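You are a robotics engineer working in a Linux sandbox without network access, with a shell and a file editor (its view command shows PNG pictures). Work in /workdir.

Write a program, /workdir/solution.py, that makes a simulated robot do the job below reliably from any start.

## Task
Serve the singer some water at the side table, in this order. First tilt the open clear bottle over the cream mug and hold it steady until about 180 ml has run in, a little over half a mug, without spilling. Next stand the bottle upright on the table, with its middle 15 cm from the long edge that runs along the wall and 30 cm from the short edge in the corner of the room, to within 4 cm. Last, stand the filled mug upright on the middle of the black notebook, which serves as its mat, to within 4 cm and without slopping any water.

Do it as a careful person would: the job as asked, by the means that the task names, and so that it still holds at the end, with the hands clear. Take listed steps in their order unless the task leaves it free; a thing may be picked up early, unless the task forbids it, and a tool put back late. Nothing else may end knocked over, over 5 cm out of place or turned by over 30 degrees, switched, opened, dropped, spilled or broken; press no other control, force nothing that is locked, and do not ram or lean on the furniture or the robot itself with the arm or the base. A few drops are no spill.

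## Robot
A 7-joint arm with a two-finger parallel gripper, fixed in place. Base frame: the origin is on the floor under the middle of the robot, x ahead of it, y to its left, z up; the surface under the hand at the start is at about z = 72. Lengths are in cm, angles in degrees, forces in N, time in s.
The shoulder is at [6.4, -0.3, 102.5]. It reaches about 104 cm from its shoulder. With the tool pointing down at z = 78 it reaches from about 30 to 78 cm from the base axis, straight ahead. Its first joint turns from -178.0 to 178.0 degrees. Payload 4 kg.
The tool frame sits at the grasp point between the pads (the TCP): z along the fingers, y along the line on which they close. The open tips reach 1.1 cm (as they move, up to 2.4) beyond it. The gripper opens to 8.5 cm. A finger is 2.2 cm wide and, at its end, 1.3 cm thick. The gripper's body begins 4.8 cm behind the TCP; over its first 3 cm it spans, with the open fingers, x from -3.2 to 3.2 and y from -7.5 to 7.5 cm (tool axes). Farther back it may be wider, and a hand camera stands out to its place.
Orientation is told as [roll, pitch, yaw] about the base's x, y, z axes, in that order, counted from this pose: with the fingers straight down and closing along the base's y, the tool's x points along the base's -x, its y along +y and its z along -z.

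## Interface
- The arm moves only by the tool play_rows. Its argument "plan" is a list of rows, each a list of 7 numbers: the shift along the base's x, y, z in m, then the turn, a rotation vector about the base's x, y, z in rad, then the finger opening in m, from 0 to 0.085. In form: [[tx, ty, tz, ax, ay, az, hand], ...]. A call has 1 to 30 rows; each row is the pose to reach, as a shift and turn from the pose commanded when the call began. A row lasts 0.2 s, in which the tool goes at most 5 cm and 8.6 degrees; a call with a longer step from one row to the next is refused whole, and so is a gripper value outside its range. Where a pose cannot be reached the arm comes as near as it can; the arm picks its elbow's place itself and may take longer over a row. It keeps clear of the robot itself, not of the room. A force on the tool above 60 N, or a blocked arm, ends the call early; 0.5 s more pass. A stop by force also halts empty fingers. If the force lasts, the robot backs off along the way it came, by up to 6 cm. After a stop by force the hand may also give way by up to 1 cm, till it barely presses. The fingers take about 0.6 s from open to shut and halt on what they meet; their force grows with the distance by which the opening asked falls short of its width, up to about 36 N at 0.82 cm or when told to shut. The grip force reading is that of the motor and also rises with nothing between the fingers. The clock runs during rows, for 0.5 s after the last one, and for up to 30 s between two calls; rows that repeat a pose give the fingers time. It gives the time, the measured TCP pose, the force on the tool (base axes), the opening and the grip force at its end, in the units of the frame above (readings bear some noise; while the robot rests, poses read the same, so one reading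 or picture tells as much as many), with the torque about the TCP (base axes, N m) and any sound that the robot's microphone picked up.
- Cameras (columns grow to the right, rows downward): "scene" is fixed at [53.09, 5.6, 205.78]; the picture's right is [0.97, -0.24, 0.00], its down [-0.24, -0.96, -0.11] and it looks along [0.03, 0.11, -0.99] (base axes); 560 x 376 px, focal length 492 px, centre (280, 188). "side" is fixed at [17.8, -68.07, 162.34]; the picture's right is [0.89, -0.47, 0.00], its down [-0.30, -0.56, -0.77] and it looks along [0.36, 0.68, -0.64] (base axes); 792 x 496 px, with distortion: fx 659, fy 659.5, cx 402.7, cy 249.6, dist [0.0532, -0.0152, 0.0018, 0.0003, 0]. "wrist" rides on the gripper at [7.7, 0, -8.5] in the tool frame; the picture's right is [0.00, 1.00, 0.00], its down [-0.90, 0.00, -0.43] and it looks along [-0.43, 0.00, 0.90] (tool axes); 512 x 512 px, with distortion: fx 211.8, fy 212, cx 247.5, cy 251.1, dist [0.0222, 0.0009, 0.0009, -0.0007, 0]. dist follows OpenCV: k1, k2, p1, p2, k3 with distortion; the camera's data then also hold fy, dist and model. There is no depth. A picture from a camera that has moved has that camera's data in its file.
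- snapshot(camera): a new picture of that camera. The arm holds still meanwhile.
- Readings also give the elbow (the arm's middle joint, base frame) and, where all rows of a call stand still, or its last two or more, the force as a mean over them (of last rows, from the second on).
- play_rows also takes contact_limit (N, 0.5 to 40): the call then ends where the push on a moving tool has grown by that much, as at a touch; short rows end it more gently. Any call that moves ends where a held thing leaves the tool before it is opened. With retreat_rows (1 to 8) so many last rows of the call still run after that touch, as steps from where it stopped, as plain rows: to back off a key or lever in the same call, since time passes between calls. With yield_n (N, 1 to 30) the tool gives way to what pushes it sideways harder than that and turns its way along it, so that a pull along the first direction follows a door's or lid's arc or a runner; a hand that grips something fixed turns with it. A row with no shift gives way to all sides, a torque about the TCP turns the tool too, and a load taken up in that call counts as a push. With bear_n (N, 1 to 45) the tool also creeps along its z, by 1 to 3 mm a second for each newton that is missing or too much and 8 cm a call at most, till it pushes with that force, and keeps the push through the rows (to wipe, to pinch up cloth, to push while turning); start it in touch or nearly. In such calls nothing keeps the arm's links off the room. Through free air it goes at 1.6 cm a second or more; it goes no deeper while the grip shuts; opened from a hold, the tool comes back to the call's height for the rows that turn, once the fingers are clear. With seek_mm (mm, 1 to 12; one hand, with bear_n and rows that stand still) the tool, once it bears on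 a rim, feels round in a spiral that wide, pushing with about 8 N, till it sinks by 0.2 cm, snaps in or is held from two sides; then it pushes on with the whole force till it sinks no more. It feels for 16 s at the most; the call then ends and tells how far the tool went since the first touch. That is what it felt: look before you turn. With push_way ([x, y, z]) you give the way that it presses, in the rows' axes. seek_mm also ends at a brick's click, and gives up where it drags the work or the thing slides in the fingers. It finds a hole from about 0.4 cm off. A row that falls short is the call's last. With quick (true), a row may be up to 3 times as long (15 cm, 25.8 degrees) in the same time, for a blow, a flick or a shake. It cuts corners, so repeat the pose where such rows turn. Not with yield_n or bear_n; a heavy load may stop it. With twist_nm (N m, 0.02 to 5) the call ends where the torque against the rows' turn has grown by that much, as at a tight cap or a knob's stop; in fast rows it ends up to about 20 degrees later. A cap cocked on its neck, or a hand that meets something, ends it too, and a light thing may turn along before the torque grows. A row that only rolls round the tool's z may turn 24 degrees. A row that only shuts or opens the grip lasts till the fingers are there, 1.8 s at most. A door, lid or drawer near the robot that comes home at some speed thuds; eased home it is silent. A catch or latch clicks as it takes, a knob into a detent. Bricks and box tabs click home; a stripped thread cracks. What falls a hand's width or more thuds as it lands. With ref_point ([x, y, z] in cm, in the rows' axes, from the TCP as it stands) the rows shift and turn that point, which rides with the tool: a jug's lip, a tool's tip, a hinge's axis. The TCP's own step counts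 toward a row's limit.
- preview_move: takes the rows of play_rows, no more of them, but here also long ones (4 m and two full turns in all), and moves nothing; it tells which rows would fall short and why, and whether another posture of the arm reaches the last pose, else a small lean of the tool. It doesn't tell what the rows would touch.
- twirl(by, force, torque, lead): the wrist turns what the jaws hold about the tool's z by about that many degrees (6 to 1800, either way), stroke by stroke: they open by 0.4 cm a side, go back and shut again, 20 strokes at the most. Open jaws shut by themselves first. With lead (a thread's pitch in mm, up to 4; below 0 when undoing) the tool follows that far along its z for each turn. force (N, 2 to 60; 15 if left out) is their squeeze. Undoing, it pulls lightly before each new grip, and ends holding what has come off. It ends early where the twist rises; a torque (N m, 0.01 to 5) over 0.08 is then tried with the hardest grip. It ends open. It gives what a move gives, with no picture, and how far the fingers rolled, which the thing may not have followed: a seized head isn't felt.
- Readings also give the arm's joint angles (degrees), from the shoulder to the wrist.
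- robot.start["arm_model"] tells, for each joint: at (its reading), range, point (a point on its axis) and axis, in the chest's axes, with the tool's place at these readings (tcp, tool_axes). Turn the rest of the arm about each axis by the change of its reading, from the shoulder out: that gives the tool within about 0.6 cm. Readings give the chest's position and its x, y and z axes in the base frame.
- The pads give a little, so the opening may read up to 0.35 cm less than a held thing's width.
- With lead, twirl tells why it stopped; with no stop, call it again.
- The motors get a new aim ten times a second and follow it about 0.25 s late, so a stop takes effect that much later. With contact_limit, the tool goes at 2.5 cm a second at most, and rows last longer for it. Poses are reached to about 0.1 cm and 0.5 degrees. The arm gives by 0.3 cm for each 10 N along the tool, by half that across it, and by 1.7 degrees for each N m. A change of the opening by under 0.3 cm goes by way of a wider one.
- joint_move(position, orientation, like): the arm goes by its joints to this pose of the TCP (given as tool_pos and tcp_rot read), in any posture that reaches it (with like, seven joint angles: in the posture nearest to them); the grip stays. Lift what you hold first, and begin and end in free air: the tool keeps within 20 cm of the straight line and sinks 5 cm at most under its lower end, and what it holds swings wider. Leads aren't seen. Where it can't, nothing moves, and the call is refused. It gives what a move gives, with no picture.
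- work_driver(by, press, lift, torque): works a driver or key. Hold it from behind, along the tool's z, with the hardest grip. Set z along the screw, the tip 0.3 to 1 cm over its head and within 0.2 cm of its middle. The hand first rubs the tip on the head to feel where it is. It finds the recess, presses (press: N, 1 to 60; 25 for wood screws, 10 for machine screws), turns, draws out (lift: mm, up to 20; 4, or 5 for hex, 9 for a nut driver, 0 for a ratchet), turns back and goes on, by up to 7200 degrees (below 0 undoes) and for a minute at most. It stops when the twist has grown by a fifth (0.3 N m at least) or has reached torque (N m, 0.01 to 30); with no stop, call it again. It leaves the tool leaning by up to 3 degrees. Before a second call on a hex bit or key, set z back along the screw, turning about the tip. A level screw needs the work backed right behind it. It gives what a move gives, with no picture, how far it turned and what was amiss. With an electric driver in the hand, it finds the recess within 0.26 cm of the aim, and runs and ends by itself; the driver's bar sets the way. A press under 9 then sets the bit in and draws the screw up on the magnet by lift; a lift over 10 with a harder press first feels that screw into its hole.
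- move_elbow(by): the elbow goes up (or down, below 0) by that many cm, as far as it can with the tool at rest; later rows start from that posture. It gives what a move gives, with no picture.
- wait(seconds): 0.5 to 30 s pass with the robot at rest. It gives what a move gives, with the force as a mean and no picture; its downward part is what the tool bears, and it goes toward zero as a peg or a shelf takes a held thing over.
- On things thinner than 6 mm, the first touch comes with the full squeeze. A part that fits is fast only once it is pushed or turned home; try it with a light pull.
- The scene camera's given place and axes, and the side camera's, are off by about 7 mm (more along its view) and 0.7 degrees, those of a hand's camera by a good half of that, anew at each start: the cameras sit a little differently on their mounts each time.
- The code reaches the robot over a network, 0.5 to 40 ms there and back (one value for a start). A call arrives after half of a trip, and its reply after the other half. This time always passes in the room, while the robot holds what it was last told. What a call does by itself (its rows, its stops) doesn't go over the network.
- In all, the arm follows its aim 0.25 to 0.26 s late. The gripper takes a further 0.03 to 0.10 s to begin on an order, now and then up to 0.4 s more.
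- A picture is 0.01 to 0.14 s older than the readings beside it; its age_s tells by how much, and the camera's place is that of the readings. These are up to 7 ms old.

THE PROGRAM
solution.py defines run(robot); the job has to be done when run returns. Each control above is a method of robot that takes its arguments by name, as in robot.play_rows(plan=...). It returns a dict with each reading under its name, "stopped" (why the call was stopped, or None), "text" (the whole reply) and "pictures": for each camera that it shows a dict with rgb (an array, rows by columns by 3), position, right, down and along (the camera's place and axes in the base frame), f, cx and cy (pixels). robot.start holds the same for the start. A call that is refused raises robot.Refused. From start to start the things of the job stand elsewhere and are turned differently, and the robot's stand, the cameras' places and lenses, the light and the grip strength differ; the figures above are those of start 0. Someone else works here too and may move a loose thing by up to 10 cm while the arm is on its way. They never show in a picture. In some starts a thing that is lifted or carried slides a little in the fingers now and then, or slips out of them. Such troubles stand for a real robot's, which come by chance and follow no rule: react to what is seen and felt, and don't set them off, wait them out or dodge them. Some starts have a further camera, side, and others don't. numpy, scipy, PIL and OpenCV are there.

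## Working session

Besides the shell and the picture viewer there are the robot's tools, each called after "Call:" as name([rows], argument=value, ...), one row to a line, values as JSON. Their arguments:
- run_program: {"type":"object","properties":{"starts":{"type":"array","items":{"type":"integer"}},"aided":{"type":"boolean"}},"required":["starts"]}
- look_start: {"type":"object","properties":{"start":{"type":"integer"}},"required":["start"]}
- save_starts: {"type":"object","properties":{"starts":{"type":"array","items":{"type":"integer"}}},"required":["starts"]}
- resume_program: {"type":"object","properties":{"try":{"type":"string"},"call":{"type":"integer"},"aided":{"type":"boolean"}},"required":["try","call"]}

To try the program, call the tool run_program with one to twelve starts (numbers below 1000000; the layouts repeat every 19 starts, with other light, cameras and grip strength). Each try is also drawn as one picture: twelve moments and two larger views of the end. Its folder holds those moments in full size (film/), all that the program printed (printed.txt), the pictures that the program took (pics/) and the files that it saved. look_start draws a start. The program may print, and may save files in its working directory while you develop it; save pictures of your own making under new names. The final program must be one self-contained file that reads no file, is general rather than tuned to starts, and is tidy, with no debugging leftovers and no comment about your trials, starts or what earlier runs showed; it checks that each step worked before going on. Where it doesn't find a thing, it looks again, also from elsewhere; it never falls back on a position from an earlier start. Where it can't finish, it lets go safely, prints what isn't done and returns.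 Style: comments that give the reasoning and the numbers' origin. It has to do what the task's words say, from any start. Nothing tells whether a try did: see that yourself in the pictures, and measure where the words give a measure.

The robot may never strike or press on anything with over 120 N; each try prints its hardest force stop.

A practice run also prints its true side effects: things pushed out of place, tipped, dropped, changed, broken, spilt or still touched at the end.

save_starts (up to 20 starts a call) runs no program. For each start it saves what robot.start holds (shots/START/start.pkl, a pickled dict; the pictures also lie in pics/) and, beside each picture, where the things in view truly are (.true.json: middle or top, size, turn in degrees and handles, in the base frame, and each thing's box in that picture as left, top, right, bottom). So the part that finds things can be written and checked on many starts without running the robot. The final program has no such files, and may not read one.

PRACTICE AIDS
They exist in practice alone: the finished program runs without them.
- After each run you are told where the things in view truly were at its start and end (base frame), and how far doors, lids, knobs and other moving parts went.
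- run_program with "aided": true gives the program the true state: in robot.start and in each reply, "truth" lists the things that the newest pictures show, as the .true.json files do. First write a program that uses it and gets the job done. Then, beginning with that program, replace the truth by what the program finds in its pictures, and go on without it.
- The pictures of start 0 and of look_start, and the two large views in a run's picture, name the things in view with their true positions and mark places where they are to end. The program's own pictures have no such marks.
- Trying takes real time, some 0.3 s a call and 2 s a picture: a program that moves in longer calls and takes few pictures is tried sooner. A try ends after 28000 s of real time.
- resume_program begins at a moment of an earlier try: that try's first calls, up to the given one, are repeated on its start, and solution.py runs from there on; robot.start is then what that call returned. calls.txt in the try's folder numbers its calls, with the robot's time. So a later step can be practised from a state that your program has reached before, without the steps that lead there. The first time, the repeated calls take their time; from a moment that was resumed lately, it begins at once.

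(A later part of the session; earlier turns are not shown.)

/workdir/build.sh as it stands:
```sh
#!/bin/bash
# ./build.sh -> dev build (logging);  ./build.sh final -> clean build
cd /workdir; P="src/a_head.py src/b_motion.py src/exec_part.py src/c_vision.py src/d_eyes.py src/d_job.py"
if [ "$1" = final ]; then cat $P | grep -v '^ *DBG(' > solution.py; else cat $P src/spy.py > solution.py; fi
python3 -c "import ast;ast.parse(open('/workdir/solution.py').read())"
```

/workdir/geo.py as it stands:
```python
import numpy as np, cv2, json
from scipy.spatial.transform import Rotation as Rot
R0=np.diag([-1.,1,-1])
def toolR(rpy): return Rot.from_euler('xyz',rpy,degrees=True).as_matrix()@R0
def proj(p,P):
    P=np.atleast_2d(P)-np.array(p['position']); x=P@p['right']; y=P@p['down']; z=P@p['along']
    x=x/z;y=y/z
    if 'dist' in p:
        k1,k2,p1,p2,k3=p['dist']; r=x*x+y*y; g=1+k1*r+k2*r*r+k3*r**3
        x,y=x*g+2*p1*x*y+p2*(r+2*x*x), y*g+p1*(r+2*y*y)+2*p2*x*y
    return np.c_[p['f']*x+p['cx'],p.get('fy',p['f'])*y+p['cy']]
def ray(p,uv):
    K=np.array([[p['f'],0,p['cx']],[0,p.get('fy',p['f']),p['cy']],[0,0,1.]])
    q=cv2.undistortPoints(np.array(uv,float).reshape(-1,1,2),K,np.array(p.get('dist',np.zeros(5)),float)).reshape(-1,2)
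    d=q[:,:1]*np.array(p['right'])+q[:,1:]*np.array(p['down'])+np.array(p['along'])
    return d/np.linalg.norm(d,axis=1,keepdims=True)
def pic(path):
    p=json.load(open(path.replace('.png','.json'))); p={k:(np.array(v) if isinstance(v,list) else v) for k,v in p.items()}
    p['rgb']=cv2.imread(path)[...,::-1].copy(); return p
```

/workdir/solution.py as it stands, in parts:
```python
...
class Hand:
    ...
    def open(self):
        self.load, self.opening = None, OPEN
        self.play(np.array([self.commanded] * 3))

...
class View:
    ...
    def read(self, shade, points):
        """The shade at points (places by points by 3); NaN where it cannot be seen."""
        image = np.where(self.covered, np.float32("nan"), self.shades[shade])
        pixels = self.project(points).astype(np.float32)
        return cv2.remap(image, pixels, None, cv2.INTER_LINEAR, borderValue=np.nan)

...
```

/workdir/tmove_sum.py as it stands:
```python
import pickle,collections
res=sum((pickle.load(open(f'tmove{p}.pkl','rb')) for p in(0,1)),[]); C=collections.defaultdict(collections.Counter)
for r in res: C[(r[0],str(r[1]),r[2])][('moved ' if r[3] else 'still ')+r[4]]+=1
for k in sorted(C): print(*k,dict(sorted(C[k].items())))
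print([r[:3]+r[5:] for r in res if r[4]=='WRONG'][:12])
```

```bash
cd /workdir && cat src/c_vision.py
```

```text
# ------------------------------------------------------------------- seeing
# Things are found by trying places for them.  Each thing has cues: pairs of points, of
# which the first must be paler, lighter or yellower in a picture than the second, such as
# just inside and just outside its outline.  Differences are indifferent to a camera's
# brightness and colour cast.  "Pale" is log(blue / red): the orange wood lies about 1 below
# all that is white, grey or black, and shadows hardly change it.
Cue = namedtuple("Cue", "shade more less full weight")   # full: the difference that scores 1


class View:
    """One picture, with its camera and the shades that the cues are read from."""

    def __init__(self, camera, picture):
        self.camera = camera
        self.position = np.array(picture["position"], float)
        self.axes = np.array([picture["right"], picture["down"], picture["along"]], float)
        self.focal = np.array([picture["f"], picture.get("fy", picture["f"])])
        self.centre = np.array([picture["cx"], picture["cy"]])
        self.dist = picture.get("dist", np.zeros(5))
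        smooth = cv2.GaussianBlur(np.asarray(picture["rgb"], np.float32), (0, 0), 0.7)
        red, green, blue = np.moveaxis(np.log(smooth + 8), -1, 0)
        # The wooden table and floor fill over a tenth of any picture, which gives the wood's
        # shade.  Cream lies 0.7 over it.  The greyer walls are cut off to count as no paler.
        pale = np.minimum(blue - red, np.percentile(blue - red, 8) + 0.75)
        # Wood and grey both have log(red / green) near 0.31 log(red / blue); yellow has less.
        self.shades = {"pale": pale, "light": green, "cream": pale + 0.6 * green,
                       "yellow": 0.31 * (red - blue) - (red - green)}
        self.covered = np.zeros(red.shape, np.uint8)

    def project(self, points):
        """Pixels of these points; far outside the picture for points out of sight."""
        local = (points - self.position) @ self.axes.T
        x, y = np.moveaxis(local[..., :2] / np.maximum(local[..., 2:], 0.5), -1, 0)
        k1, k2, p1, p2, k3 = self.dist
        # The lens model only holds as far out as the picture's corners.
        r2 = np.minimum(x * x + y * y, 3.0)
        gain = 1 + r2 * (k1 + r2 * (k2 + r2 * k3))
        bent = np.stack([x * gain + 2 * p1 * x * y + p2 * (r2 + 2 * x * x),
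                         y * gain + 2 * p2 * x * y + p1 * (r2 + 2 * y * y)], -1)
        return np.where(local[..., 2:] > 0.5, bent * self.focal + self.centre, -1e4)

    def move(self, motion):
        """Correct the camera's place by a rigid motion."""
        self.position = apply(motion, self.position[None])[0]
        self.axes = self.axes @ motion[:3, :3].T

    def cover(self, points, margin=0):
        """Ignore the part of the picture within the hull of these points."""
        points = points[(points - self.position) @ self.axes[2] > 1]
        if len(points) > 2:
            hull = cv2.convexHull(np.clip(self.project(points), -5e3, 5e3).round().astype(np.int32))
            cv2.fillConvexPoly(self.covered, hull, 1)
            if margin:
                cv2.polylines(self.covered, [hull], True, 1, 2 * margin)

    def cover_balls(self, centres, radii):
        for centre, radius in zip(centres, radii):
            toward = (centre - self.position) / np.linalg.norm(centre - self.position)
            across = np.linalg.svd(toward[None])[2][1:]
            self.cover(centre + radius * unit(ROUND) @ across)

    def without(self, *hulls):
        """A copy in which these hulls are ignored as well."""
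        other = copy(self)
        other.covered = self.covered.copy()
        for points in hulls:
            other.cover(points, margin=1)
        return other

    def lowered(self, by):
        """A copy in which things that stand this high seem to stand on the bare table,
        for which the cues are laid out."""
        other = copy(self)
        other.move(pose((0, 0, -by)))
        return other

    def read(self, shade, points):
        """The shade at points (places by points by 3); NaN where it cannot be seen."""
        image = np.where(self.covered, np.float32("nan"), self.shades[shade])
        pixels = self.project(points).astype(np.float32)
        return cv2.remap(image, pixels, None, cv2.INTER_LINEAR, borderValue=np.nan)

    def match(self, cues):
        """For each place, how well the cues are met (1 at most), and what share is seen."""
        score = seen = 0.0
        for cue in cues:
            step = self.read(cue.shade, cue.more) - self.read(cue.shade, cue.less)
            score += cue.weight * np.nan_to_num(np.tanh(step / cue.full)).mean(1)
            seen += cue.weight * np.isfinite(step).mean(1)
        return score, seen


ROUND = np.radians(np.arange(7.5, 360, 15))


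def circle(xy, radius, height, angles=ROUND):
    """For each place, points round an upright axis, at a height over the table."""
    return lifted(xy[:, None] + np.asarray(radius)[..., None] * unit(angles), TABLE_Z + height)


def outline(view, xy, radius, low, high, grow):
    """Points on the outline of an upright cylinder, grown by so much."""
    toward = view.position[:2] - xy
    # The side that faces the camera is bounded by the foot, the far side by the top.
    tangent = np.arccos(np.minimum(1, radius / (np.linalg.norm(toward, axis=1) + 1e-6)))[:, None]
    ends = np.where(np.abs(ROUND - np.pi) < tangent, low - grow, high + grow)
    sides = np.tile(np.linspace(low, high, 7)[1:-1], (len(xy), 2))
    angles = np.hstack([np.tile(ROUND - np.pi, (len(xy), 1)), tangent * np.repeat([1, -1], 5)])
    return circle(xy, radius + grow, np.hstack([ends, sides]), angles + heading(toward)[:, None])


def solid_cue(view, xy, shade, radius, low, high, gap, full, weight):
    return Cue(shade, outline(view, xy, radius, low, high, -gap),
               outline(view, xy, radius, low, high, gap), full, weight)


def ring_cues(view, xy, shade, radius, height, gap, full, weight):
    """A thin ring against what lies on either side of it in the picture."""
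    ring = circle(xy, radius, height)
    across = np.cross(lifted(unit(ROUND + np.pi / 2), 0), view.position - ring)
    across *= gap / np.linalg.norm(across, axis=-1, keepdims=True)
    return [Cue(shade, ring, ring + side * across, full, weight / 2) for side in (1, -1)]


MUG_RIM_R = 3.75
LABEL_TOP = 11.4
RING_BAND = (1.45, 19.55, 19.97)   # the yellow ring on the neck: radius, foot and top


def mug_cues(view, xy, yaw, gap):
    return [solid_cue(view, xy, "cream", MUG_R, 0, MUG_H, gap, 0.45, 0.55),
            *ring_cues(view, xy, "light", MUG_RIM_R, MUG_H, gap + 0.25, 0.3, 0.45)]


def bottle_cues(view, xy, yaw, gap):
    """The clear top hardly shows, but the water, the label and the neck's ring do."""
    return [solid_cue(view, xy, "pale", BOTTLE_R - 0.1, 0, LABEL_TOP, gap, 0.3, 0.6),
            *ring_cues(view, xy, "yellow", RING_BAND[0], np.mean(RING_BAND[1:]), gap + 0.3, 0.1, 0.4)]


def pot_cues(view, xy, yaw, gap):
    """The mesh shows the wood through it, but its floor and its rim are black."""
    return [solid_cue(view, xy, "pale", POT_R - 0.1, 0, 0.6, gap, 0.4, 0.3),
            solid_cue(view, xy, "light", POT_R - 0.1, 0, 0.6, gap, -0.4, 0.3),
            *ring_cues(view, xy, "light", POT_R - 0.15, POT_H - 0.15, gap + 0.25, -0.3, 0.4)]


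def cap_cues(view, xy, yaw, gap):
    return [solid_cue(view, xy, "yellow", CAP_R, 0, CAP_H, min(gap, 0.7), 0.2, 1.0)]


def placed(xy, yaw, points):
    """For each place, points that are given in the frame of a thing on the table."""
    return apply(upright(xy, TABLE_Z, yaw), np.asarray(points, float))


def book_cues(view, xy, yaw, gap):
    def border(grow, share=1.0):
        x, y = np.array(BOOK_SIZE) / 2 * share + grow
        along = np.linspace(-0.85, 0.85, 7)
        return placed(xy, yaw, [p for k in along for p in (
            (x, k * y, 1), (-x, k * y, 1), (k * x, y, 1), (k * x, -y, 1))])
    return [Cue("pale", border(-gap), border(gap), 0.4, 0.5),
            Cue("pale", border(0, 0.6), border(2.0), 0.4, 0.25),
            Cue("light", border(-1.5), border(1.5), -0.3, 0.25)]


HANDLE_LINE = [(4.8, 0, 8.3), (5.6, 0, 8.2), (6.3, 0, 7.7), (6.9, 0, 6.8), (7.2, 0, 5.6),
               (7.0, 0, 4.3), (6.4, 0, 3.3), (5.5, 0, 2.5)]


def handle_cues(view, xy, yaw, gap):
    line = placed(xy, yaw, HANDLE_LINE)
    return [Cue(shade, line, placed(xy, yaw + side, HANDLE_LINE), 0.4, weight)
            for side in (-0.45, 0.45) for shade, weight in (("pale", 0.3), ("light", 0.2))]


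def table_cues(view, corner, yaw, gap):
    """The two edges that meet in the corner have the grey walls behind them."""
    def edges(inward):
        return placed(corner, yaw, [(u, -inward, 0) for u in np.linspace(6, 110, 20)]
                      + [(inward, -v, 0) for v in np.linspace(5, 48, 12)])
    return [Cue("pale", edges(-gap), edges(gap), 0.4, 1.0)]


def held_cues(name, feet, gap):
    """What the hand camera sees of a held thing: the side of the bottle's yellow ring, or
    the mug's rim, which is lighter than its inside and than the fingers beside it."""
    def arc(radius, height, degrees):
        return apply(feet, lifted(radius * unit(np.radians(degrees)), height))

    def mug_edge(shade, degrees, full):
        return Cue(shade, arc(MUG_R - gap, MUG_H, degrees), arc(MUG_R + gap, MUG_H, degrees), full, 0.3)

    if name == "mug":
        far, side = np.arange(-70, 71, 10), np.arange(75, 106, 6)
        return [Cue("light", arc(MUG_RIM_R, MUG_H, far), arc(MUG_RIM_R - 0.2 - gap, MUG_H, far), 0.2, 0.4),
                mug_edge("light", np.r_[side, -side], 0.5),
                mug_edge("cream", np.r_[far, 120, 128, 136, -120, -128, -136], 0.4)]
    (radius, low, high), near, sides = RING_BAND, np.arange(120, 241, 10), [-110, -100, 100, 110]
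    middle = (low + high) / 2
    return [Cue("yellow", arc(radius, low + gap, near), arc(radius, low - gap, near), 0.2, 0.3),
            Cue("yellow", arc(radius, high - gap, near), arc(radius, high + gap, near), 0.2, 0.3),
            Cue("yellow", arc(radius - gap, middle, sides), arc(radius + gap, middle, sides), 0.2, 0.4)]


CUES = {"mug": mug_cues, "bottle": bottle_cues, "pot": pot_cues, "cap": cap_cues,
        "book": book_cues, "handle": handle_cues, "table": table_cues}


def support(name, views, xy, yaw, gap):
    """Summed over the views, each place's score and the share of it that is seen."""
    xy, yaw = np.atleast_2d(xy), np.broadcast_to(0.0 if yaw is None else yaw, len(np.atleast_2d(xy)))
    return np.sum([view.match(CUES[name](view, xy, yaw, gap)) for view in views], 0)


def refine(name, views, place, gaps=(1.0, 0.5, 0.25, 0.12)):
    """Search ever finer round a place.  Round things have no yaw to search."""
    xy, yaw = place.xy, place.yaw or 0.0
    lever = {"book": 10, "table": 60}.get(name)
    for gap in gaps:
        steps = np.linspace(-1.5, 1.5, 7) * gap
        tries = grid(steps, steps, steps / lever if lever else [0]) + [*xy, yaw]
        *xy, yaw = tries[support(name, views, tries[:, :2], tries[:, 2], max(gap, 0.2))[0].argmax()]
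    return Place(np.array(xy), yaw if lever else place.yaw)


def find_table(views, rough=None):
    if rough is None:
        # The robot stands somewhere before the table's free long side, at any heading.
        tries = grid(np.arange(-10, 121, 4.0), np.arange(54, 103, 4.0), np.radians(range(0, 360, 4)))
        corners = -(tries[:, :1] * unit(tries[:, 2]) + tries[:, 1:2] * unit(tries[:, 2] - np.pi / 2))
        score = np.concatenate([support("table", views, corners[part], tries[part, 2], 3.5)[0]
                                for part in np.array_split(np.arange(len(tries)), 8)])
        rough = Table(corners[score.argmax()], tries[score.argmax(), 2])
    return Table(*refine("table", views, Place(rough.corner, rough.yaw), (3, 2, 1, 0.5, 0.25)))


class Sighting(namedtuple("Sighting", "place score seen")):
    @property
    def belief(self):
        """The mean score, discounted where little is seen.  Real things get 0.4 to 0.7."""
        return self.score / (self.seen + 0.3)


def sight(name, views, place, gaps=(1.0, 0.5, 0.25, 0.12)):
    place = refine(name, views, place, gaps)
    return Sighting(place, *support(name, views, *place, 0.5)[:, 0])


def search(name, views, xy, count):
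    """The best few distinct sightings of a thing near any of these places."""
    yaws = np.radians(np.arange(0, 180, 12)) if name == "book" else [None]
    gap = 1.5 if name == "book" else 0.7
    score, seen = np.stack([support(name, views, xy, yaw, gap) for yaw in yaws], 1)
    belief = score / (seen + 0.3)
    which, belief = belief.argmax(0), belief.max(0)
    found = []
    for _ in range(count):
        i = belief.argmax()
        found.append(sight(name, views, Place(xy[i], yaws[which[i]])))
        belief[np.linalg.norm(xy - xy[i], axis=1) < 4] = -np.inf
    return sorted(found, key=lambda sighting: -sighting.belief)


def find_things(views, table):
    """One sighting of each thing, such that no two are of the same place."""
    def clashes(sightings):
        return sum(np.linalg.norm(a.place.xy - b.place.xy) < max(RADII[m], RADII[n])
                   for (m, a), (n, b) in combinations(zip(RADII, sightings), 2)
                   if {m, n} != {"book", "mug"})

    options = []
    for name in RADII:
        step = 2.0 if name == "book" else 1.0
        xy = table.xy(grid(np.arange(1, TABLE_LENGTH, step), np.arange(1, TABLE_DEPTH, step)))
        options.append(search(name, views, xy, 3))
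        if name in ("bottle", "mug"):
            on_book = xy[beyond_book(xy, options[0][0].place) < 0]
            options[-1] += search(name, [view.lowered(BOOK_H) for view in views], on_book, 1)
    chosen = max(product(*options), key=lambda pick: sum(s.belief for s in pick) - clashes(pick))
    return dict(zip(RADII, chosen))


def best_motion(view, cues_at, pivot, freedoms, gaps):
    """The small rigid motion that makes cues fit a view.  Each freedom is a shift and a
    turn in the pivot's frame that move the cues by about 1 cm."""
    def poses(motions):
        return pivot @ pose(motions[..., :3], motions[..., 3:]) @ np.linalg.inv(pivot)

    rng, motion = np.random.default_rng(0), np.zeros(6)
    for gap in gaps:
        tries = motion + gap * rng.normal(size=(300, len(freedoms))) @ freedoms
        moved = poses(tries)
        score = view.match([cue._replace(more=apply(moved, cue.more), less=apply(moved, cue.less))
                            for cue in cues_at(max(gap, 0.25))])[0]
        motion = tries[np.argsort(-score)[:10]].mean(0)
    return poses(motion), score.max()


def held_offset(name, view, foot):
    """How far the held thing's ring or rim lies from where this pose has it, along the
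    thing's own axes, and how well it shows there.  Things slide down, not up."""
    offset, reach = np.array([0, 0, -1.6]), np.array([1.5 if name == "mug" else 3.3, 0.25, 2.7])
    for gap in (0.15, 0.08, 0.05):
        tries = offset + reach * grid(*(np.linspace(-1, 1, count) for count in (31, 5, 29)))
        score = view.match(held_cues(name, foot @ pose(tries), gap))[0]
        offset, reach = tries[score > score.max() - 0.02].mean(0), reach * (0.33, 0.6, 0.33)
    return offset, score.max()


def handle_yaw(views, xy):
    """The heading of the mug's handle, and how clearly it shows."""
    yaws = np.radians(np.arange(0, 360, 3))
    score = support("handle", views, np.tile(xy, (len(yaws), 1)), yaws, 0)[0]
    score = np.convolve(np.r_[score[-2:], score, score[:2]], np.ones(5) / 5, "valid")
    return yaws[score.argmax()], score.max()


def hull_points(name, foot):
    """Points whose hull is the opaque part of a thing with its foot at this pose."""
    if name == "book":
        x, y = np.array(BOOK_SIZE) / 2
        return apply(foot, grid([-x, x], [-y, y], [0, BOOK_H]))
    radius, height = {"mug": (MUG_R, MUG_H), "bottle": (BOTTLE_R, LABEL_TOP),
                      "pot": (POT_R, POT_H), "cap": (CAP_R, CAP_H)}[name]
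    return apply(foot, np.vstack([lifted(radius * unit(ROUND), z) for z in (0, height)]))


def camera_shift(views, tool):
    """How far the hand camera sits from its nominal place, in tool axes.  It is read off
    the open pads, which are dark in every picture while the background changes."""
    view = views[-1].without()
    view.covered[:] = 0
    view.shades = {"light": np.max([v.shades["light"] for v in views], 0)}
    y, tip = OPEN / 2 + 0.07, 1.1

    def edges(grow):
        # The pad is a box 2.2 wide and 0.7 thick.  Its tip and its lower inner edge show.
        half = ([(1.1 + grow, y + k, tip + grow) for k in np.linspace(0.15, 0.55, 5)]
                + [(k, y - grow, tip + grow) for k in np.linspace(-0.8, 0.8, 6)]
                + [(-1.1 - grow, y - grow, k) for k in np.linspace(-1.8, 0.7, 7)])
        return np.vstack([half, np.multiply(half, (1, -1, 1))])

    shift = np.zeros(3)
    for gap in (0.2, 0.1, 0.05, 0.025, 0.012):
        tries = shift + grid(*[np.linspace(-4, 4, 9) * gap] * 3)
        outside, inside = (apply(tool, edges(side * max(gap, 0.06)) - tries[:, None])
                           for side in (1, -1))
        shift = tries[view.match([Cue("light", outside, inside, 0.7, 1.0)])[0].argmax()]
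    # By the pads' shaded edges the camera seems 0.3 cm farther out than fits to whole scenes show.
    return shift - (0.3, 0, 0)


def cover_robot(view, arm, q, opening):
    """Ignore the parts of a picture that the robot itself fills."""
    tool, points, _ = arm.forward(q[None])
    tool = tool[0]
    if view.camera == "wrist":
        y = opening / 2
        for side in (1, -1):
            pad = grid([-1.1, 1.1], [y, y + 1.3], [-2.7, 1.1 + (OPEN - opening) / 4])
            links = np.vstack([grid([-2, 2], [y, 7.5], [-3]), grid([-2, 2], [1, 7.5], [-7])])
            for part in (pad, links):
                view.cover(apply(tool, part * (1, side, 1)), margin=5)
        view.cover(apply(tool, grid([-3.2, 3.2], [-3, 3], [-7, -4.8])), margin=5)
    else:
        balls = np.vstack([HAND, finger_balls(opening)])
        view.cover_balls(apply(tool, balls[:, :3]), balls[:, 3] + 1)
    centres, radii = arm_balls(points)
    view.cover_balls(centres[0], radii + 1)
    (x0, y0), (x1, y1), top = PLATE
    view.cover(grid([x0, x1], [y0, y1], [top - 6, top]), margin=3)
    for x, y, radius, height in STAND:
        view.cover(grid([x - radius, x + radius], [y - radius, y + radius], [top, min(height, 170)]))
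```

```bash
cd /workdir && export OMP_NUM_THREADS=1 && (timeout 560 python3 tmove.py 0 & timeout 560 python3 tmove.py 1; wait) 2>&1 | tail -5; python3 tmove_sum.py
```

```text
approach0 None bottle {'moved ok': 36, 'still ok': 18}
approach0 None mug {'moved ok': 54, 'still ok': 27}
approach1 None bottle {'moved ok': 36, 'still ok': 18}
approach1 None mug {'moved gone': 1, 'moved ok': 52, 'moved unseen': 1, 'still ok': 27}
approach2 None bottle {'moved ok': 36, 'still ok': 18}
approach2 None mug {'moved gone': 1, 'moved ok': 28, 'moved unseen': 25, 'still ok': 27}
bring bottle mug {'moved ok': 108, 'still ok': 54}
bring mug book {'moved ok': 92, 'still ok': 46}
carry_out bottle mug {'moved ok': 42, 'still ok': 21}
carry_out mug book {'moved ok': 68, 'still ok': 34}
let_run bottle mug {'moved ok': 26, 'still ok': 13}
stand None bottle {'moved ok': 24, 'still ok': 12}
stand None mug {'moved gone': 3, 'moved ok': 21, 'still ok': 12}
[]
```

```bash
cd /workdir && cat src/b_motion.py
```

```text
# ------------------------------------------------------------ the arm's model
SHOULDER_XY = np.array([6.0, 0.0])
TOOL_DOWN = np.diag([-1.0, 1.0, -1.0])    # tool axes at roll = pitch = yaw = 0


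class Arm:
    """Kinematics from the robot's own arm model, for many postures at once."""

    def __init__(self, start):
        model, chest = start["arm_model"], np.array(start["chest position"])
        self.at = np.radians(model["at"])
        self.low, self.high = np.radians(model["range"]).T
        self.points = np.array(model["point"] + [model["tcp"]]) + chest
        self.axes = np.array(model["axis"])
        self.axes /= np.linalg.norm(self.axes, axis=1, keepdims=True)
        self.tool_axes = np.array(model["tool_axes"]).T
        self.skew = np.array([np.cross(np.eye(3), axis) for axis in self.axes])

    def forward(self, q):
        """Tool poses, points on the joints, and the joints' axes."""
        change = (q - self.at)[..., None, None]
        turn, point = np.eye(3), np.tile(self.points[0], (len(q), 1))
        points, axes = np.empty((2, len(q), 7, 3))
        for i, skew in enumerate(self.skew):
            points[:, i], axes[:, i] = point, turn @ self.axes[i]
            turn = turn @ (np.eye(3) + np.sin(change[:, i]) * skew
                           + (1 - np.cos(change[:, i])) * (skew @ skew))
            point = point + turn @ (self.points[i + 1] - self.points[i])
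        tool = np.tile(np.eye(4), (len(q), 1, 1))
        tool[:, :3, :3], tool[:, :3, 3] = turn @ self.tool_axes, point
        return tool, points, axes

    def approach(self, q, goal, steps):
        """Steps of least joint motion toward the goals.  The robot's controller
        moves the same way, so this also foretells where the elbow will go."""
        for _ in range(steps):
            tool, points, axes = self.forward(q)
            lever = (tool[:, None, :3, 3] - points) / 100
            rates = np.concatenate([np.cross(axes, lever), axes], -1)
            miss = np.c_[(goal - tool)[:, :3, 3] / 100, turn_between(tool, goal)]
            gram = rates.swapaxes(1, 2) @ rates + 2e-5 * np.eye(6)
            step = (rates @ np.linalg.solve(gram, miss[..., None]))[..., 0]
            step /= np.maximum(1, np.abs(step).max(1, keepdims=True) / 0.6)
            q = np.clip(q + step, self.low, self.high)
        return q

    def postures(self, goals, each):
        """Several elbow-up postures for every goal; also which goal each belongs to."""
        which = np.repeat(np.arange(len(goals)), each)
        spread = np.random.default_rng(0).uniform(-1, 1, (len(which), 7))
        q = np.radians([0, 35, 0, 90, 0, 30, 0] + spread * [50, 35, 90, 30, 90, 70, 90])
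        wrist = apply(goals[which], np.array([[0, 0, -31.0]]))[:, 0, :2]
        q[:, 0] += heading(wrist - SHOULDER_XY)
        q = self.approach(q, goals[which], 16)
        reached = pose_error(self.forward(q)[0], goals[which]) < 0.05
        return q[reached], which[reached]


def pose_error(a, b):
    """How far points within 10 cm of the tool lie apart."""
    return (np.linalg.norm((a - b)[..., :3, 3], axis=-1)
            + 7 * np.linalg.norm((a - b)[..., :3, :3], axis=(-1, -2)))


# Spheres (x, y, z, radius) that cover the hand, in the tool frame, measured in side views.
HAND = np.array([
    (1.7, 0, -6.5, 1.9), (-1.7, 0, -6.5, 1.9), (0, 0, -9, 3.9), (0, 0, -13, 4.3),
    (0, 0, -17.5, 4.5), (0, 0, -22, 4.5),
    (0, 5.8, -8.3, 2.0), (0, -5.8, -8.3, 2.0),                          # outer links, which
    (0, 6.0, -5.3, 1.8), (0, -6.0, -5.3, 1.8),                          # stay wide in a grip
    (8.4, 0, -9.8, 2.3), (5.6, 2.6, -14, 2.7), (5.6, -2.6, -14, 2.7),   # cameras
    (-4.3, 0, -9.5, 2.9)])                                              # plug box
# The same for things in their own frame.
BOTTLE_BALLS = np.array([(0, 0, 2, 3.7), (0, 0, 6, 3.4), (0, 0, 9.5, 3.4), (0, 0, 13, 3.2),
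                         (0, 0, 16, 2.4), (0, 0, 18.5, 1.7), (0, 0, 20.2, 1.6)])
MUG_BALLS = np.array([(0, 0, 2.2, 4.4), (0, 0, 7.3, 4.4)])
HANDLE_BALL = np.array([5.8, 0, 5.5, 2.4])
# The robot's stand: its plate (x, y ranges and top), and the arm's foot and the mast
# as columns (x, y, radius, top).
PLATE = (np.array([-10.5, -13.0]), np.array([17.0, 20.0]), 74.2)
STAND = np.array([(6, 0, 6.5, 108), (-6, 17, 3, 200)])


def finger_balls(opening):
    half = opening / 2
    return np.array([(0, side * y, z, r) for side in (1, -1) for y, z, r in
                     [(half + 0.65, 0.3, 1.3), (half + 0.65, -1.8, 1.3), (half + 1.0, -4.2, 1.9)]])


def arm_balls(points):
    """Spheres over the upper arm, elbow, forearm and wrist."""
    shoulder, elbow, wrist = points[:, 1], points[:, 3], points[:, 5]
    centres = ([shoulder + (elbow - shoulder) * k for k in (0.4, 0.6, 0.8, 1.0)]
               + [elbow + (wrist - elbow) * k for k in (0.25, 0.5, 0.75, 1.0)]
               + [(wrist + points[:, 6]) / 2])
    return np.stack(centres, 1), np.array([5.5, 5.5, 7, 8, 6.5, 5.5, 6.5, 6.5, 4.5])


def columns(name, place):
    """Upright cylinders (x, y, radius, top) that cover a thing on the table."""
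    parts = {"bottle": [(0, BOTTLE_R, 14), (0, 2.5, 17), (0, 1.7, BOTTLE_H)],
             "mug": [(0, MUG_R, MUG_H)], "handle": [(4.7, 0.8, 9), (5.8, 0.8, 9), (6.9, 0.8, 8.3)],
             "pot": [(0, POT_R, POT_H)], "cap": [(0, CAP_R, CAP_H)]}.get(name, [])
    return [(*(place.xy + out * unit(place.yaw or 0.0)), radius, TABLE_Z + top)
            for out, radius, top in parts]


def column_gap(centres, radii, posts):
    """Least gap between each set of spheres and these columns."""
    gap = np.full(len(centres), 50.0)
    for x, y, radius, top in posts:
        side = np.hypot(centres[..., 0] - x, centres[..., 1] - y) - radius
        gap = np.minimum(gap, (corner_distance(side, centres[..., 2] - top) - radii).min(1))
    return gap


def corner_distance(side, above):
    return np.where((side > 0) & (above > 0), np.hypot(side, above), np.maximum(side, above))


# One stretch of motion.  path(s) gives the tool poses for s from 0 to 1; load gives the
# spheres of what is carried, in the tool frame; target names the thing that is being
# grasped or let go, which the fingers may come near.
Leg = namedtuple("Leg", "path steps opening load target", defaults=[OPEN, None, None])
# Plans under comparison: the arm's posture, the cost so far, and each plan's choices.
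Plans = namedtuple("Plans", "q cost choices")
UNSAFE = 1000.0


def risk(slack, comfortable):
    """Cost of a margin: none if it is comfortable, 10 when used up, UNSAFE beyond."""
    return 10 * np.maximum(0, 1 - slack / comfortable) ** 2 + UNSAFE * (slack < 0)


class Room:
    """What the arm has to keep clear of.  things maps names to places."""

    def __init__(self, arm, table, things):
        self.arm, self.table, self.things = arm, table, things

    def changed(self, **places):
        """The room with things stood elsewhere, or taken up (None)."""
        things = {**self.things, **places}
        return Room(self.arm, self.table, {k: v for k, v in things.items() if v is not None})

    def level(self, name):
        return standing_height(self.things[name].xy, self.things["book"])

    def differs_from(self, other):
        """Whether a thing stands so differently that plans have to be made anew."""
        return any(np.linalg.norm(place.xy - other.things[name].xy) > 1.5
                   for name, place in self.things.items())

    def posts(self, without=None):
        named = dict(self.things)
        if "mug" in named and named["mug"].yaw is not None:
            named["handle"] = named["mug"]
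        return [c for name, place in named.items() if name != without
                for c in columns(name, place)]

    def with_finger_room(self, xy):
        """This goal, shifted by up to 2 of the 4 cm allowed if a thing stands so near
        that the open fingers, which reach out 6.2 cm, would not pass it by 1.5 cm."""
        posts = np.array(self.posts()).reshape(-1, 4)
        away = xy - posts[:, :2]
        lack = np.maximum(0, 7.7 + posts[:, 2] - np.linalg.norm(away, axis=1))
        push = (lack * (posts[:, 3] > TABLE_Z + 5)) @ unit(heading(away))
        return xy + push / max(1, np.linalg.norm(push) / 2)

    def is_free(self, name, xy, clearance=1.0):
        """Whether this thing could stand flat on these places, clear of all others."""
        radius, book = RADII[name], beyond_book(xy, self.things["book"])
        flat = (np.abs(book) if name == "mug" else book) > radius + 0.5
        gap = column_gap(lifted(xy[:, None], TABLE_Z), radius, self.posts())
        return flat & (gap > clearance) & (self.table.outside(xy) < -radius - clearance)

    def free_places(self, name, near, clearance):
        """Ten free places within 20 cm or so, the nearest first."""
        steps = np.arange(-20, 21.0, 2)
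        xy = near + np.array(sorted(grid(steps, steps), key=np.linalg.norm))
        return list(xy[self.is_free(name, xy, clearance)][:60:6])

    def wall_gap(self, centres, radii):
        return ((self.table.uv(centres) + WALL_GAP).min(-1) - radii).min(1)

    def top_gap(self, centres, radii):
        """Gap to the stand's plate and to the table.  The notebook may lie anywhere on it,
        and until the things have been found, so may the bottle."""
        low, high, top = PLATE
        beside = np.maximum(low - centres[..., :2], centres[..., :2] - high).max(-1)
        level = TABLE_Z + (BOOK_H if self.things else BOTTLE_H)
        table = corner_distance(self.table.outside(centres), centres[..., 2] - level)
        return (np.minimum(table, corner_distance(beside, centres[..., 2] - top)) - radii).min(1)

    def posture_risk(self, q, tool, points, opening=OPEN, load=None, target=None):
        """The margins allow for what is known of each part's place: the hand's to
        under 1 cm, the elbow's and forearm's to about 2 cm."""
        limit = np.minimum(q - self.arm.low, self.arm.high - q).min(1)
        cost = risk(np.degrees(limit) - 3, 22)

        centres, radii = arm_balls(points)
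        gap = np.minimum.reduce([
            self.wall_gap(centres, radii), self.top_gap(centres, radii),
            column_gap(centres, radii, self.posts() + [STAND[1]]),
            column_gap(centres[:, -3:], radii[-3:], STAND[:1])])
        cost += risk(gap - 2, 7)

        balls = np.vstack([HAND, finger_balls(opening)])
        centres, radii = apply(tool, balls[:, :3]), balls[:, 3]
        gap = np.minimum.reduce([
            self.wall_gap(centres, radii), self.top_gap(centres, radii) + 1,
            column_gap(centres, radii, self.posts(target) + list(STAND))])
        # The spheres are some 0.5 cm larger than the hand; that is used only as a last resort.
        cost += risk(gap, 3.5) + 5 * risk(gap, 0.7)
        if target:
            body = slice(len(HAND))
            gap = column_gap(centres[:, body], radii[body], columns(target, self.things[target]))
            cost += risk(gap, 0.3)

        if load is not None:
            centres, radii = apply(tool, load[..., :3]), load[..., 3]
            gap = np.minimum(self.wall_gap(centres, radii),
                             column_gap(centres, radii, self.posts() + list(STAND)))
            cost += risk(gap + 0.3, 2.5)
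            # Water is better carried over the table than over the floor.
            cost += np.clip(self.table.outside(centres[:, 0]) + 4, 0, 10)
        return cost

    def follow(self, q, legs):
        """Postures after these legs, and the legs' cost."""
        cost = np.zeros(len(q))
        for leg in legs:
            risks = []
            for s in np.linspace(0, 1, leg.steps + 1):
                goal, before = leg.path(s), q
                q = self.arm.approach(q, goal, 2)
                tool, points, _ = self.arm.forward(q)
                stride = np.linalg.norm(q - before, axis=1)
                # Long strides of the joints mean that a singular posture is near.
                cost += 0.5 * stride + 20 * np.maximum(0, stride - 0.35)
                risks.append(self.posture_risk(q, tool, points, *leg[2:])
                             + UNSAFE * (pose_error(tool, goal) > 0.5))
            cost += (np.max(risks, 0) + np.mean(risks, 0)) / 2
        return q, cost

    def joint_path_cost(self, begin, end):
        """Cost of going straight in joint space, with an open, empty hand."""
        begin, end = np.broadcast_arrays(np.atleast_2d(begin), end)
        count = int(np.abs(end - begin).max() / 0.1) + 2
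        q = np.linspace(begin, end, count + 1)[1:].reshape(-1, 7)
        tool, points, _ = self.arm.forward(q)
        risks = self.posture_risk(q, tool, points).reshape(count, -1)
        return risks.max(0) + np.linalg.norm(end - begin, axis=1)

    def route(self, begin, end):
        """Postures that lead safely from one posture to another, and their cost."""
        direct = self.joint_path_cost(begin, end)[0]
        if direct < np.linalg.norm(end - begin) + 4:
            return [end], direct
        rng = np.random.default_rng(0)
        via = begin + rng.uniform(0.2, 0.8, (250, 1)) * (end - begin) + rng.normal(0, 0.5, (250, 7))
        via = np.clip(via, self.arm.low, self.arm.high)
        cost = self.joint_path_cost(begin, via) + self.joint_path_cost(via, end)
        return ([end], direct) if direct <= cost.min() else ([via[cost.argmin()], end], cost.min())


# -------------------------------------------------------------------- paths
def straight(a, b):
    shift, turn = (b - a)[..., :3, 3], turn_between(a, b)

    def path(s):
        out = shifted(a, s * shift)
        out[..., :3, :3] = pose(turn=s * turn)[..., :3, :3] @ a[..., :3, :3]
        return out
    return path


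def extent(path):
    """A path's length and its turn in degrees, both reckoned at its fastest pace."""
    marks = np.array([path(s).reshape(4, 4) for s in np.linspace(0, 1, 13)])
    return (12 * np.linalg.norm(np.diff(marks[:, :3, 3], axis=0), axis=1).max(),
            12 * np.degrees(np.linalg.norm(turn_between(marks[:-1], marks[1:]), axis=1).max()))


def pieces(path, longest):
    """A path cut into equal pieces; none if it goes nowhere."""
    length, degrees = extent(path)
    count = int(np.ceil(max(length - 0.05, (degrees - 0.5) / 6) / longest))
    return [lambda s, i=i: path((i + s) / count) for i in range(count)]


def carry_legs(foot, grip, xy, z, turn, height, bulge, opening, load):
    """Raise an upright thing to a height, take it over to xy while turning it about
    the vertical, on a curve that bulges away from the shoulder, and bring it to z."""
    begin, yaw = foot[..., :2, 3], heading(foot[..., :2, 0])
    outward = unit(heading((begin + xy) / 2 - SHOULDER_XY)) * bulge[..., None]

    def over(s):
        return upright(begin + s * (xy - begin) + 4 * s * (1 - s) * outward,
                       height, yaw + s * turn) @ grip

    end = upright(xy, z, yaw + turn) @ grip
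    return [Leg(straight(foot @ grip, over(0)), 3, opening, load),
            Leg(over, 12, opening, load),
            Leg(straight(over(1), end), 3, opening, load)]


def way_in(name, grasp):
    """Three poses on the way to a grasp: above all things; near, with the finger tips some
    4 cm short; and at the entry.  The last 2.5 cm are level, so that the pads pass the
    thing where it is narrow, and then close in on its round wall at a flat angle."""
    forward = unit(heading(np.cross(grasp[..., :3, 1], (0, 0, -1))))
    entry = shifted(grasp, lifted(-2.5 * forward, 0))
    near = shifted(entry, -7.5 * grasp[..., :3, 2] + (0, 0, 2.0 if name == "bottle" else 0))
    above = near.copy()
    above[..., 2, 3] = TABLE_Z + BOTTLE_H + 6
    return above, near, entry


def leave_legs(name, grasp):
    above, near, entry = way_in(name, grasp)
    return [Leg(straight(grasp, entry), 1, target=name), Leg(straight(entry, near), 3, target=name),
            Leg(straight(near, above), 3)]


def grips(name):
    """The pitches and heights at which a thing may be held, and what each costs."""
    if name == "bottle":
        # At 10 cm the hand camera sees the neck.  At 12 the hand also passes over the mug
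        # and the pot, but a slide would soon take the pads onto the bottle's shoulder.
        return np.radians([8, 18, 18]), np.array([10.0, 10.0, 12.0]), np.array([0, 0, 12])
    # As deep as the palm allows, which begins 4.8 cm behind the grasp point.
    pitch = np.radians([90, 72, 55, 38, 20])
    depth = np.minimum(3.2, (4.35 - MUG_R * np.cos(pitch)) / np.sin(pitch))
    return pitch, MUG_H - depth, 3 * np.cos(pitch) ** 2


LAST_TILT = np.radians(97)


def pour_foot(mug, yaw, side, tilt):
    """The bottle's pose at this tilt.  yaw is its heading while upright, and side the
    direction of the tilt from that heading."""
    toward = unit(yaw + side)
    # The lip stays 1.2 cm short of the mug's middle, since the stream curves forward, and
    # 2.2 cm over the rim.  While the bottle is still steep, it stays back and higher, so
    # that its foot clears the mug and the table.
    back = 1.2 + 11 * np.maximum(0, 1 - tilt / np.radians(65)) ** 2
    foot_clear = CLEAR + BOTTLE_H * np.cos(tilt) + (BOTTLE_R - LIP_R) * np.sin(tilt)
    lip = lifted(mug - back * toward, TABLE_Z + np.logaddexp(MUG_H + 2.2, foot_clear))
    leaning = pose(lip, lifted(unit(yaw + side + np.pi / 2) * tilt, 0)) @ upright((0, 0), 0, yaw)
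    return leaning @ pose(-lifted(LIP_R * unit(side), BOTTLE_H))


def tilt_path(mug, yaw, side, grip, begin, end):
    return lambda s: pour_foot(mug, yaw, side, begin + s * (end - begin)) @ grip


def in_tool(grip, balls):
    """A held thing's spheres in the tool frame."""
    centres = apply(np.linalg.inv(grip), balls[..., :3])
    return np.concatenate([centres, np.broadcast_to(balls[..., 3:], centres[..., :1].shape)], -1)


# ----------------------------------------------------------------- planning
# Every step offers a few choices.  All are simulated from the best plans so far, so that
# a grasp is chosen with the steps after it in mind.
def branch(plans, **options):
    """Every plan with every combination of the options."""
    combined = grid(*options.values()).astype(float)
    out = subset(plans, np.repeat(np.arange(len(plans.q)), len(combined)))
    out.choices.update(zip(options, np.tile(combined, (len(plans.q), 1)).T))
    return out


def subset(plans, index):
    return Plans(plans.q[index], plans.cost[index],
                 {key: value[index] for key, value in plans.choices.items()})


def best(plans, count, *kinds, alike=2):
    """The cheapest safe plans, with only so many that are alike in the named choices."""
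    order = [i for i in np.argsort(plans.cost) if plans.cost[i] < UNSAFE / 2]
    if not order:
        raise Trouble("no safe way was found")
    kept, seen = [], []
    for i in order:
        kind = [plans.choices[key][i] for key in kinds]
        if len(kept) < count and (not kinds or seen.count(kind) < alike):
            kept.append(i)
            seen.append(kind)
    return subset(plans, kept)


def weed_out(room, plans, legs, extra, count, *kinds):
    """Keep the plans that do best on these later legs, tried from a rough posture.
    That is much cheaper than following every plan all the way there."""
    rough = room.arm.approach(plans.q, legs[0].path(0), 8)
    cost = plans.cost + room.follow(rough, legs)[1] + extra
    kept = best(Plans(plans.q, cost, {**plans.choices, "before": plans.cost}), count, *kinds)
    return Plans(kept.q, kept.choices["before"], kept.choices)


def advance(room, plans, legs, extra=0.0):
    q, cost = room.follow(plans.q, legs)
    return Plans(q, plans.cost + cost + extra, plans.choices)


def plan_grasp(room, name, q_now):
    """Grasps of the bottle or the mug, each with its posture and its way in."""
    place, (pitch, height, extra) = room.things[name], grips(name)
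    kind, yaw = grid(np.arange(len(pitch)), np.arange(0, 360, 10)).T
    foot, grip = upright(place.xy, room.level(name), np.radians(yaw)), hold(pitch, height)[kind]
    q, which = room.arm.postures(foot @ grip, 8)
    kind, yaw, foot, grip = kind[which], np.radians(yaw[which]), foot[which], grip[which]

    q_above, cost = room.follow(q, leave_legs(name, foot @ grip))
    cost += extra[kind] + 0.5 * np.linalg.norm(q_above - q_now, axis=1)
    # A high elbow has the most room to swing either way.
    cost += 0.08 * (145 - room.arm.forward(q)[1][:, 3, 2])
    choices = dict(kind=kind, yaw=yaw, foot=foot, grip=grip, q_above=q_above)
    if name == "mug":
        # The handle should be far from both pads.
        choices["handle"] = place.yaw - yaw
        cost += 4 * np.sin(choices["handle"]) ** 4
    # Every kind of grip is kept in the running, since each reaches places that others don't.
    return best(best(Plans(q, cost, choices), 200, "kind", "yaw"), 60, "kind", alike=12)


def plan_view(room, xy, distance, q_now, facing=None):
    """A posture from which the hand camera sees this point from above, in the part of its
    picture that the fingers leave free; if it can, while it faces this way."""
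    pitch, yaw = np.radians(grid([50, 65, 80], np.arange(-90, 91, 15))).T
    yaw += heading(xy - SHOULDER_XY)
    # That part lies straight along the tool's z from the camera, which is at x = 7.7, z = -8.5.
    goals = upright(xy, TABLE_Z, yaw) @ hold(pitch, 0) @ pose((-7.7, 0, 8.5 - distance))
    q, which = room.arm.postures(goals, 6)
    cost = room.posture_risk(q, *room.arm.forward(q)[:2]) + np.linalg.norm(q - q_now, axis=1)
    cost += 4 * np.cos(pitch[which]) + 0.08 * (145 - room.arm.forward(q)[1][:, 3, 2])
    if facing is not None:
        cost += 4 * wrap(yaw[which] - facing) ** 2
    return best(Plans(q, cost, {}), 1).q[0]


def carry(name, plans, xy, z):
    """The legs that take the held thing to xy, z in the way that each plan has chosen."""
    c = plans.choices
    if name == "bottle":
        radius, balls = BOTTLE_R, BOTTLE_BALLS
    else:
        handle = np.tile(HANDLE_BALL, (len(plans.q), 1, 1))
        handle[:, 0, :2] = HANDLE_BALL[0] * unit(c["handle"])
        radius, balls = MUG_R, np.hstack([np.tile(MUG_BALLS, (len(handle), 1, 1)), handle])
    return carry_legs(c["foot"], c["grip"], xy, z, c["turn"], c["height"], c["bulge"],
                      2 * radius, in_tool(c["grip"], balls))


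def with_turns(plans, xy, **options):
    """Turns about the vertical, round the one that keeps the arm's shape on the way to xy."""
    plans = branch(plans, turn=np.radians(np.arange(-100, 101, 20)), **options)
    c = plans.choices
    c["turn"] += wrap(heading(xy - SHOULDER_XY) - heading(c["foot"][:, :2, 3] - SHOULDER_XY))
    c["end_yaw"] = heading(c["foot"][:, :2, 0]) + c["turn"]
    return plans


def with_routes(plans):
    """Low, or over the mug, or over the bottle; straight or curved.  Also what each costs:
    a slip from high up would spill the water, so going round is much better."""
    plans = branch(plans, height=TABLE_Z + CLEAR + np.array([0, POT_H, BOTTLE_H]),
                   bulge=[-20, -10, 0, 10, 20])
    c = plans.choices
    return plans, 3 * (c["height"] - TABLE_Z - CLEAR) + 0.005 * c["bulge"] ** 2


def plan_pour(room, plans):
    """Carry the bottle to the mug's side, tilt it and right it again."""
    mug = room.things["mug"].xy

    def tilting(plans):
        c = plans.choices
        return [Leg(tilt_path(mug, c["end_yaw"], c["side"], c["grip"], 0, LAST_TILT), 10,
                    2 * BOTTLE_R, in_tool(c["grip"], BOTTLE_BALLS))]

    # Tilted forward, the bottle turns between the pads, which hold only about 0.1 N m by
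    # friction.  Tilted to the side, it lies on one of them.
    plans = with_turns(plans, mug, side=np.radians([-90, -70, -45, 0, 45, 70, 90]))
    plans = plans._replace(cost=plans.cost + 30 * np.cos(plans.choices["side"]) ** 2)
    plans = weed_out(room, plans, tilting(plans), np.abs(plans.choices["turn"]),
                     60, "end_yaw", "side")
    plans, extra = with_routes(plans)
    c = plans.choices
    beside = pour_foot(mug, c["end_yaw"], c["side"], 0)
    plans = advance(room, plans, carry("bottle", plans, beside[:, :2, 3], beside[:, 2, 3]), extra)
    cost = plans.cost + room.follow(plans.q, tilting(plans))[1]
    return best(Plans(plans.q, cost, {**c, "beside": beside}), 24, "end_yaw", "side")


def plan_set_down(room, name, plans, xy):
    """Carry the held thing to xy, stand it there, and draw the hand away."""
    # The handle keeps its place relative to the hand, so the way in shows it to be clear.
    after = room.changed(**{name: Place(xy)})
    z = after.level(name)

    def leaving(plans):
        return leave_legs(name, upright(xy, z, plans.choices["end_yaw"]) @ plans.choices["grip"])

    plans = with_turns(plans, xy)
    plans = weed_out(after, plans, leaving(plans), np.abs(plans.choices["turn"]), 80)
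    plans, extra = with_routes(plans)
    plans = advance(room, plans, carry(name, plans, xy, z), extra)
    return best(advance(after, plans, leaving(plans)), 1)


def plan_to_stand(room, name, plans, places):
    """The plan for the first of these places that the held thing can be stood on, and that place."""
    for xy in places:
        try:
            return plan_set_down(room, name, plans, xy), xy
        except Trouble:
            continue
    raise Trouble(f"no safe way was found to stand the {name} down")


def plan_bottle(room, plans, spot):
    """Both of the bottle's steps.  The choices that come back are those up to the pouring."""
    poured = plan_pour(room, plans)
    onward = {**poured.choices, "foot": poured.choices["beside"], "pour": np.arange(len(poured.q))}
    try:
        whole = plan_set_down(room, "bottle", Plans(poured.q, poured.cost, onward), spot)
    except Trouble:
        return best(poured, 1)      # the second step will need a grasp of its own
    return subset(poured, whole.choices["pour"])._replace(cost=whole.cost)
```

```bash
cd /workdir && ./build.sh final && wc -l solution.py && awk 'length>100{print FNR": "length": "$0}' solution.py; python3 - <<'E'
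import ast,re,collections
src=open('solution.py').read(); t=ast.parse(src)
words=collections.Counter(re.findall(r'[A-Za-z_]\w*',re.sub(r'#.*','',src)))
defs=[]
for n in ast.walk(t):
    if isinstance(n,(ast.FunctionDef,ast.ClassDef)): defs.append(n.name)
    if isinstance(n,(ast.Import,ast.ImportFrom)): defs+= [a.asname or a.name for a in n.names]
for n in t.body:
    if isinstance(n,ast.Assign):
        defs+=[x.id for tt in n.targets for x in ast.walk(tt) if isinstance(x,ast.Name)]
print('unused top', [d for d in defs if words[d]<2 and not d.startswith('__')])
for f in ast.walk(t):
    if isinstance(f,ast.FunctionDef):
        st={x.id for x in ast.walk(f) if isinstance(x,ast.Name) and isinstance(x.ctx,ast.Store)}|{a.arg for a in f.args.args}
        ld={x.id for x in ast.walk(f) if isinstance(x,ast.Name) and isinstance(x.ctx,ast.Load)}
        u=st-ld-{'_','self'}
        if u: print(f.name,u)
attrs=collections.Counter((x.attr,type(x.ctx).__name__) for x in ast.walk(t) if isinstance(x,ast.Attribute))
print([a for a,c in attrs if c=='Store' and (a,'Load') not in attrs])
E
grep -n -i -E "truth|debug|dbg|spy|trial|practice|earlier|open\(\"|pickle" solution.py
```

```text
1648 solution.py
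652: 101:     """The plan for the first of these places that the held thing can be stood on, and that place."""
770: 105:         self.take_reply(self.robot.joint_move(position=goal[:3, 3].tolist(), orientation=angles.tolist(),
929: 102:             *ring_cues(view, xy, "yellow", RING_BAND[0], np.mean(RING_BAND[1:]), gap + 0.3, 0.1, 0.4)]
984: 104:         return Cue(shade, arc(MUG_R - gap, MUG_H, degrees), arc(MUG_R + gap, MUG_H, degrees), full, 0.3)
988: 107:         return [Cue("light", arc(MUG_RIM_R, MUG_H, far), arc(MUG_RIM_R - 0.2 - gap, MUG_H, far), 0.2, 0.4),
995: 104:             Cue("yellow", arc(radius - gap, middle, sides), arc(radius + gap, middle, sides), 0.2, 0.4)]
1004: 101:     xy, yaw = np.atleast_2d(xy), np.broadcast_to(0.0 if yaw is None else yaw, len(np.atleast_2d(xy)))
1022: 101:         tries = grid(np.arange(-10, 121, 4.0), np.arange(54, 103, 4.0), np.radians(range(0, 360, 4)))
1023: 101:         corners = -(tries[:, :1] * unit(tries[:, 2]) + tries[:, 1:2] * unit(tries[:, 2] - np.pi / 2))
1166: 101:         view.cover(grid([x - radius, x + radius], [y - radius, y + radius], [top, min(height, 170)]))
1211: 102:         motion = best_motion(view, cues_at, middle, freedoms, (2, 1.4, 1, 0.7, 0.5, 0.3, 0.2, 0.1))[0]
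1228: 101:         # It may have been moved by up to 10 cm.  The notebook then still fits its old place in part.
1234: 120:             if elsewhere.belief > max(0.3 if name == "mug" else 0.38, found.belief + (0.05 if name == "book" else 0.1)):
1361: 107:             for xy in sorted(eyes.table.xy(targets), key=lambda xy: np.linalg.norm(xy - hand.tool[:2, 3])):
1404: 101:         hand.load, hand.grip = name, np.linalg.inv(upright(hand.tool[:2, 3], level, yaw)) @ hand.tool
1553: 102:                 self.let_run(max(reached, EMPTY_DEGREES - (weight + short) / WEIGHT_A_DEGREE), wanted)
1601: 106:             return plan_to_stand(room, hand.load, plans, room.free_places(hand.load, hand.foot[:2, 3], 1))
unused top ['run']
mug_cues {'yaw'}
bottle_cues {'yaw'}
pot_cues {'yaw'}
cap_cues {'yaw'}
book_cues {'view'}
handle_cues {'gap', 'view'}
table_cues {'view'}
[]
```

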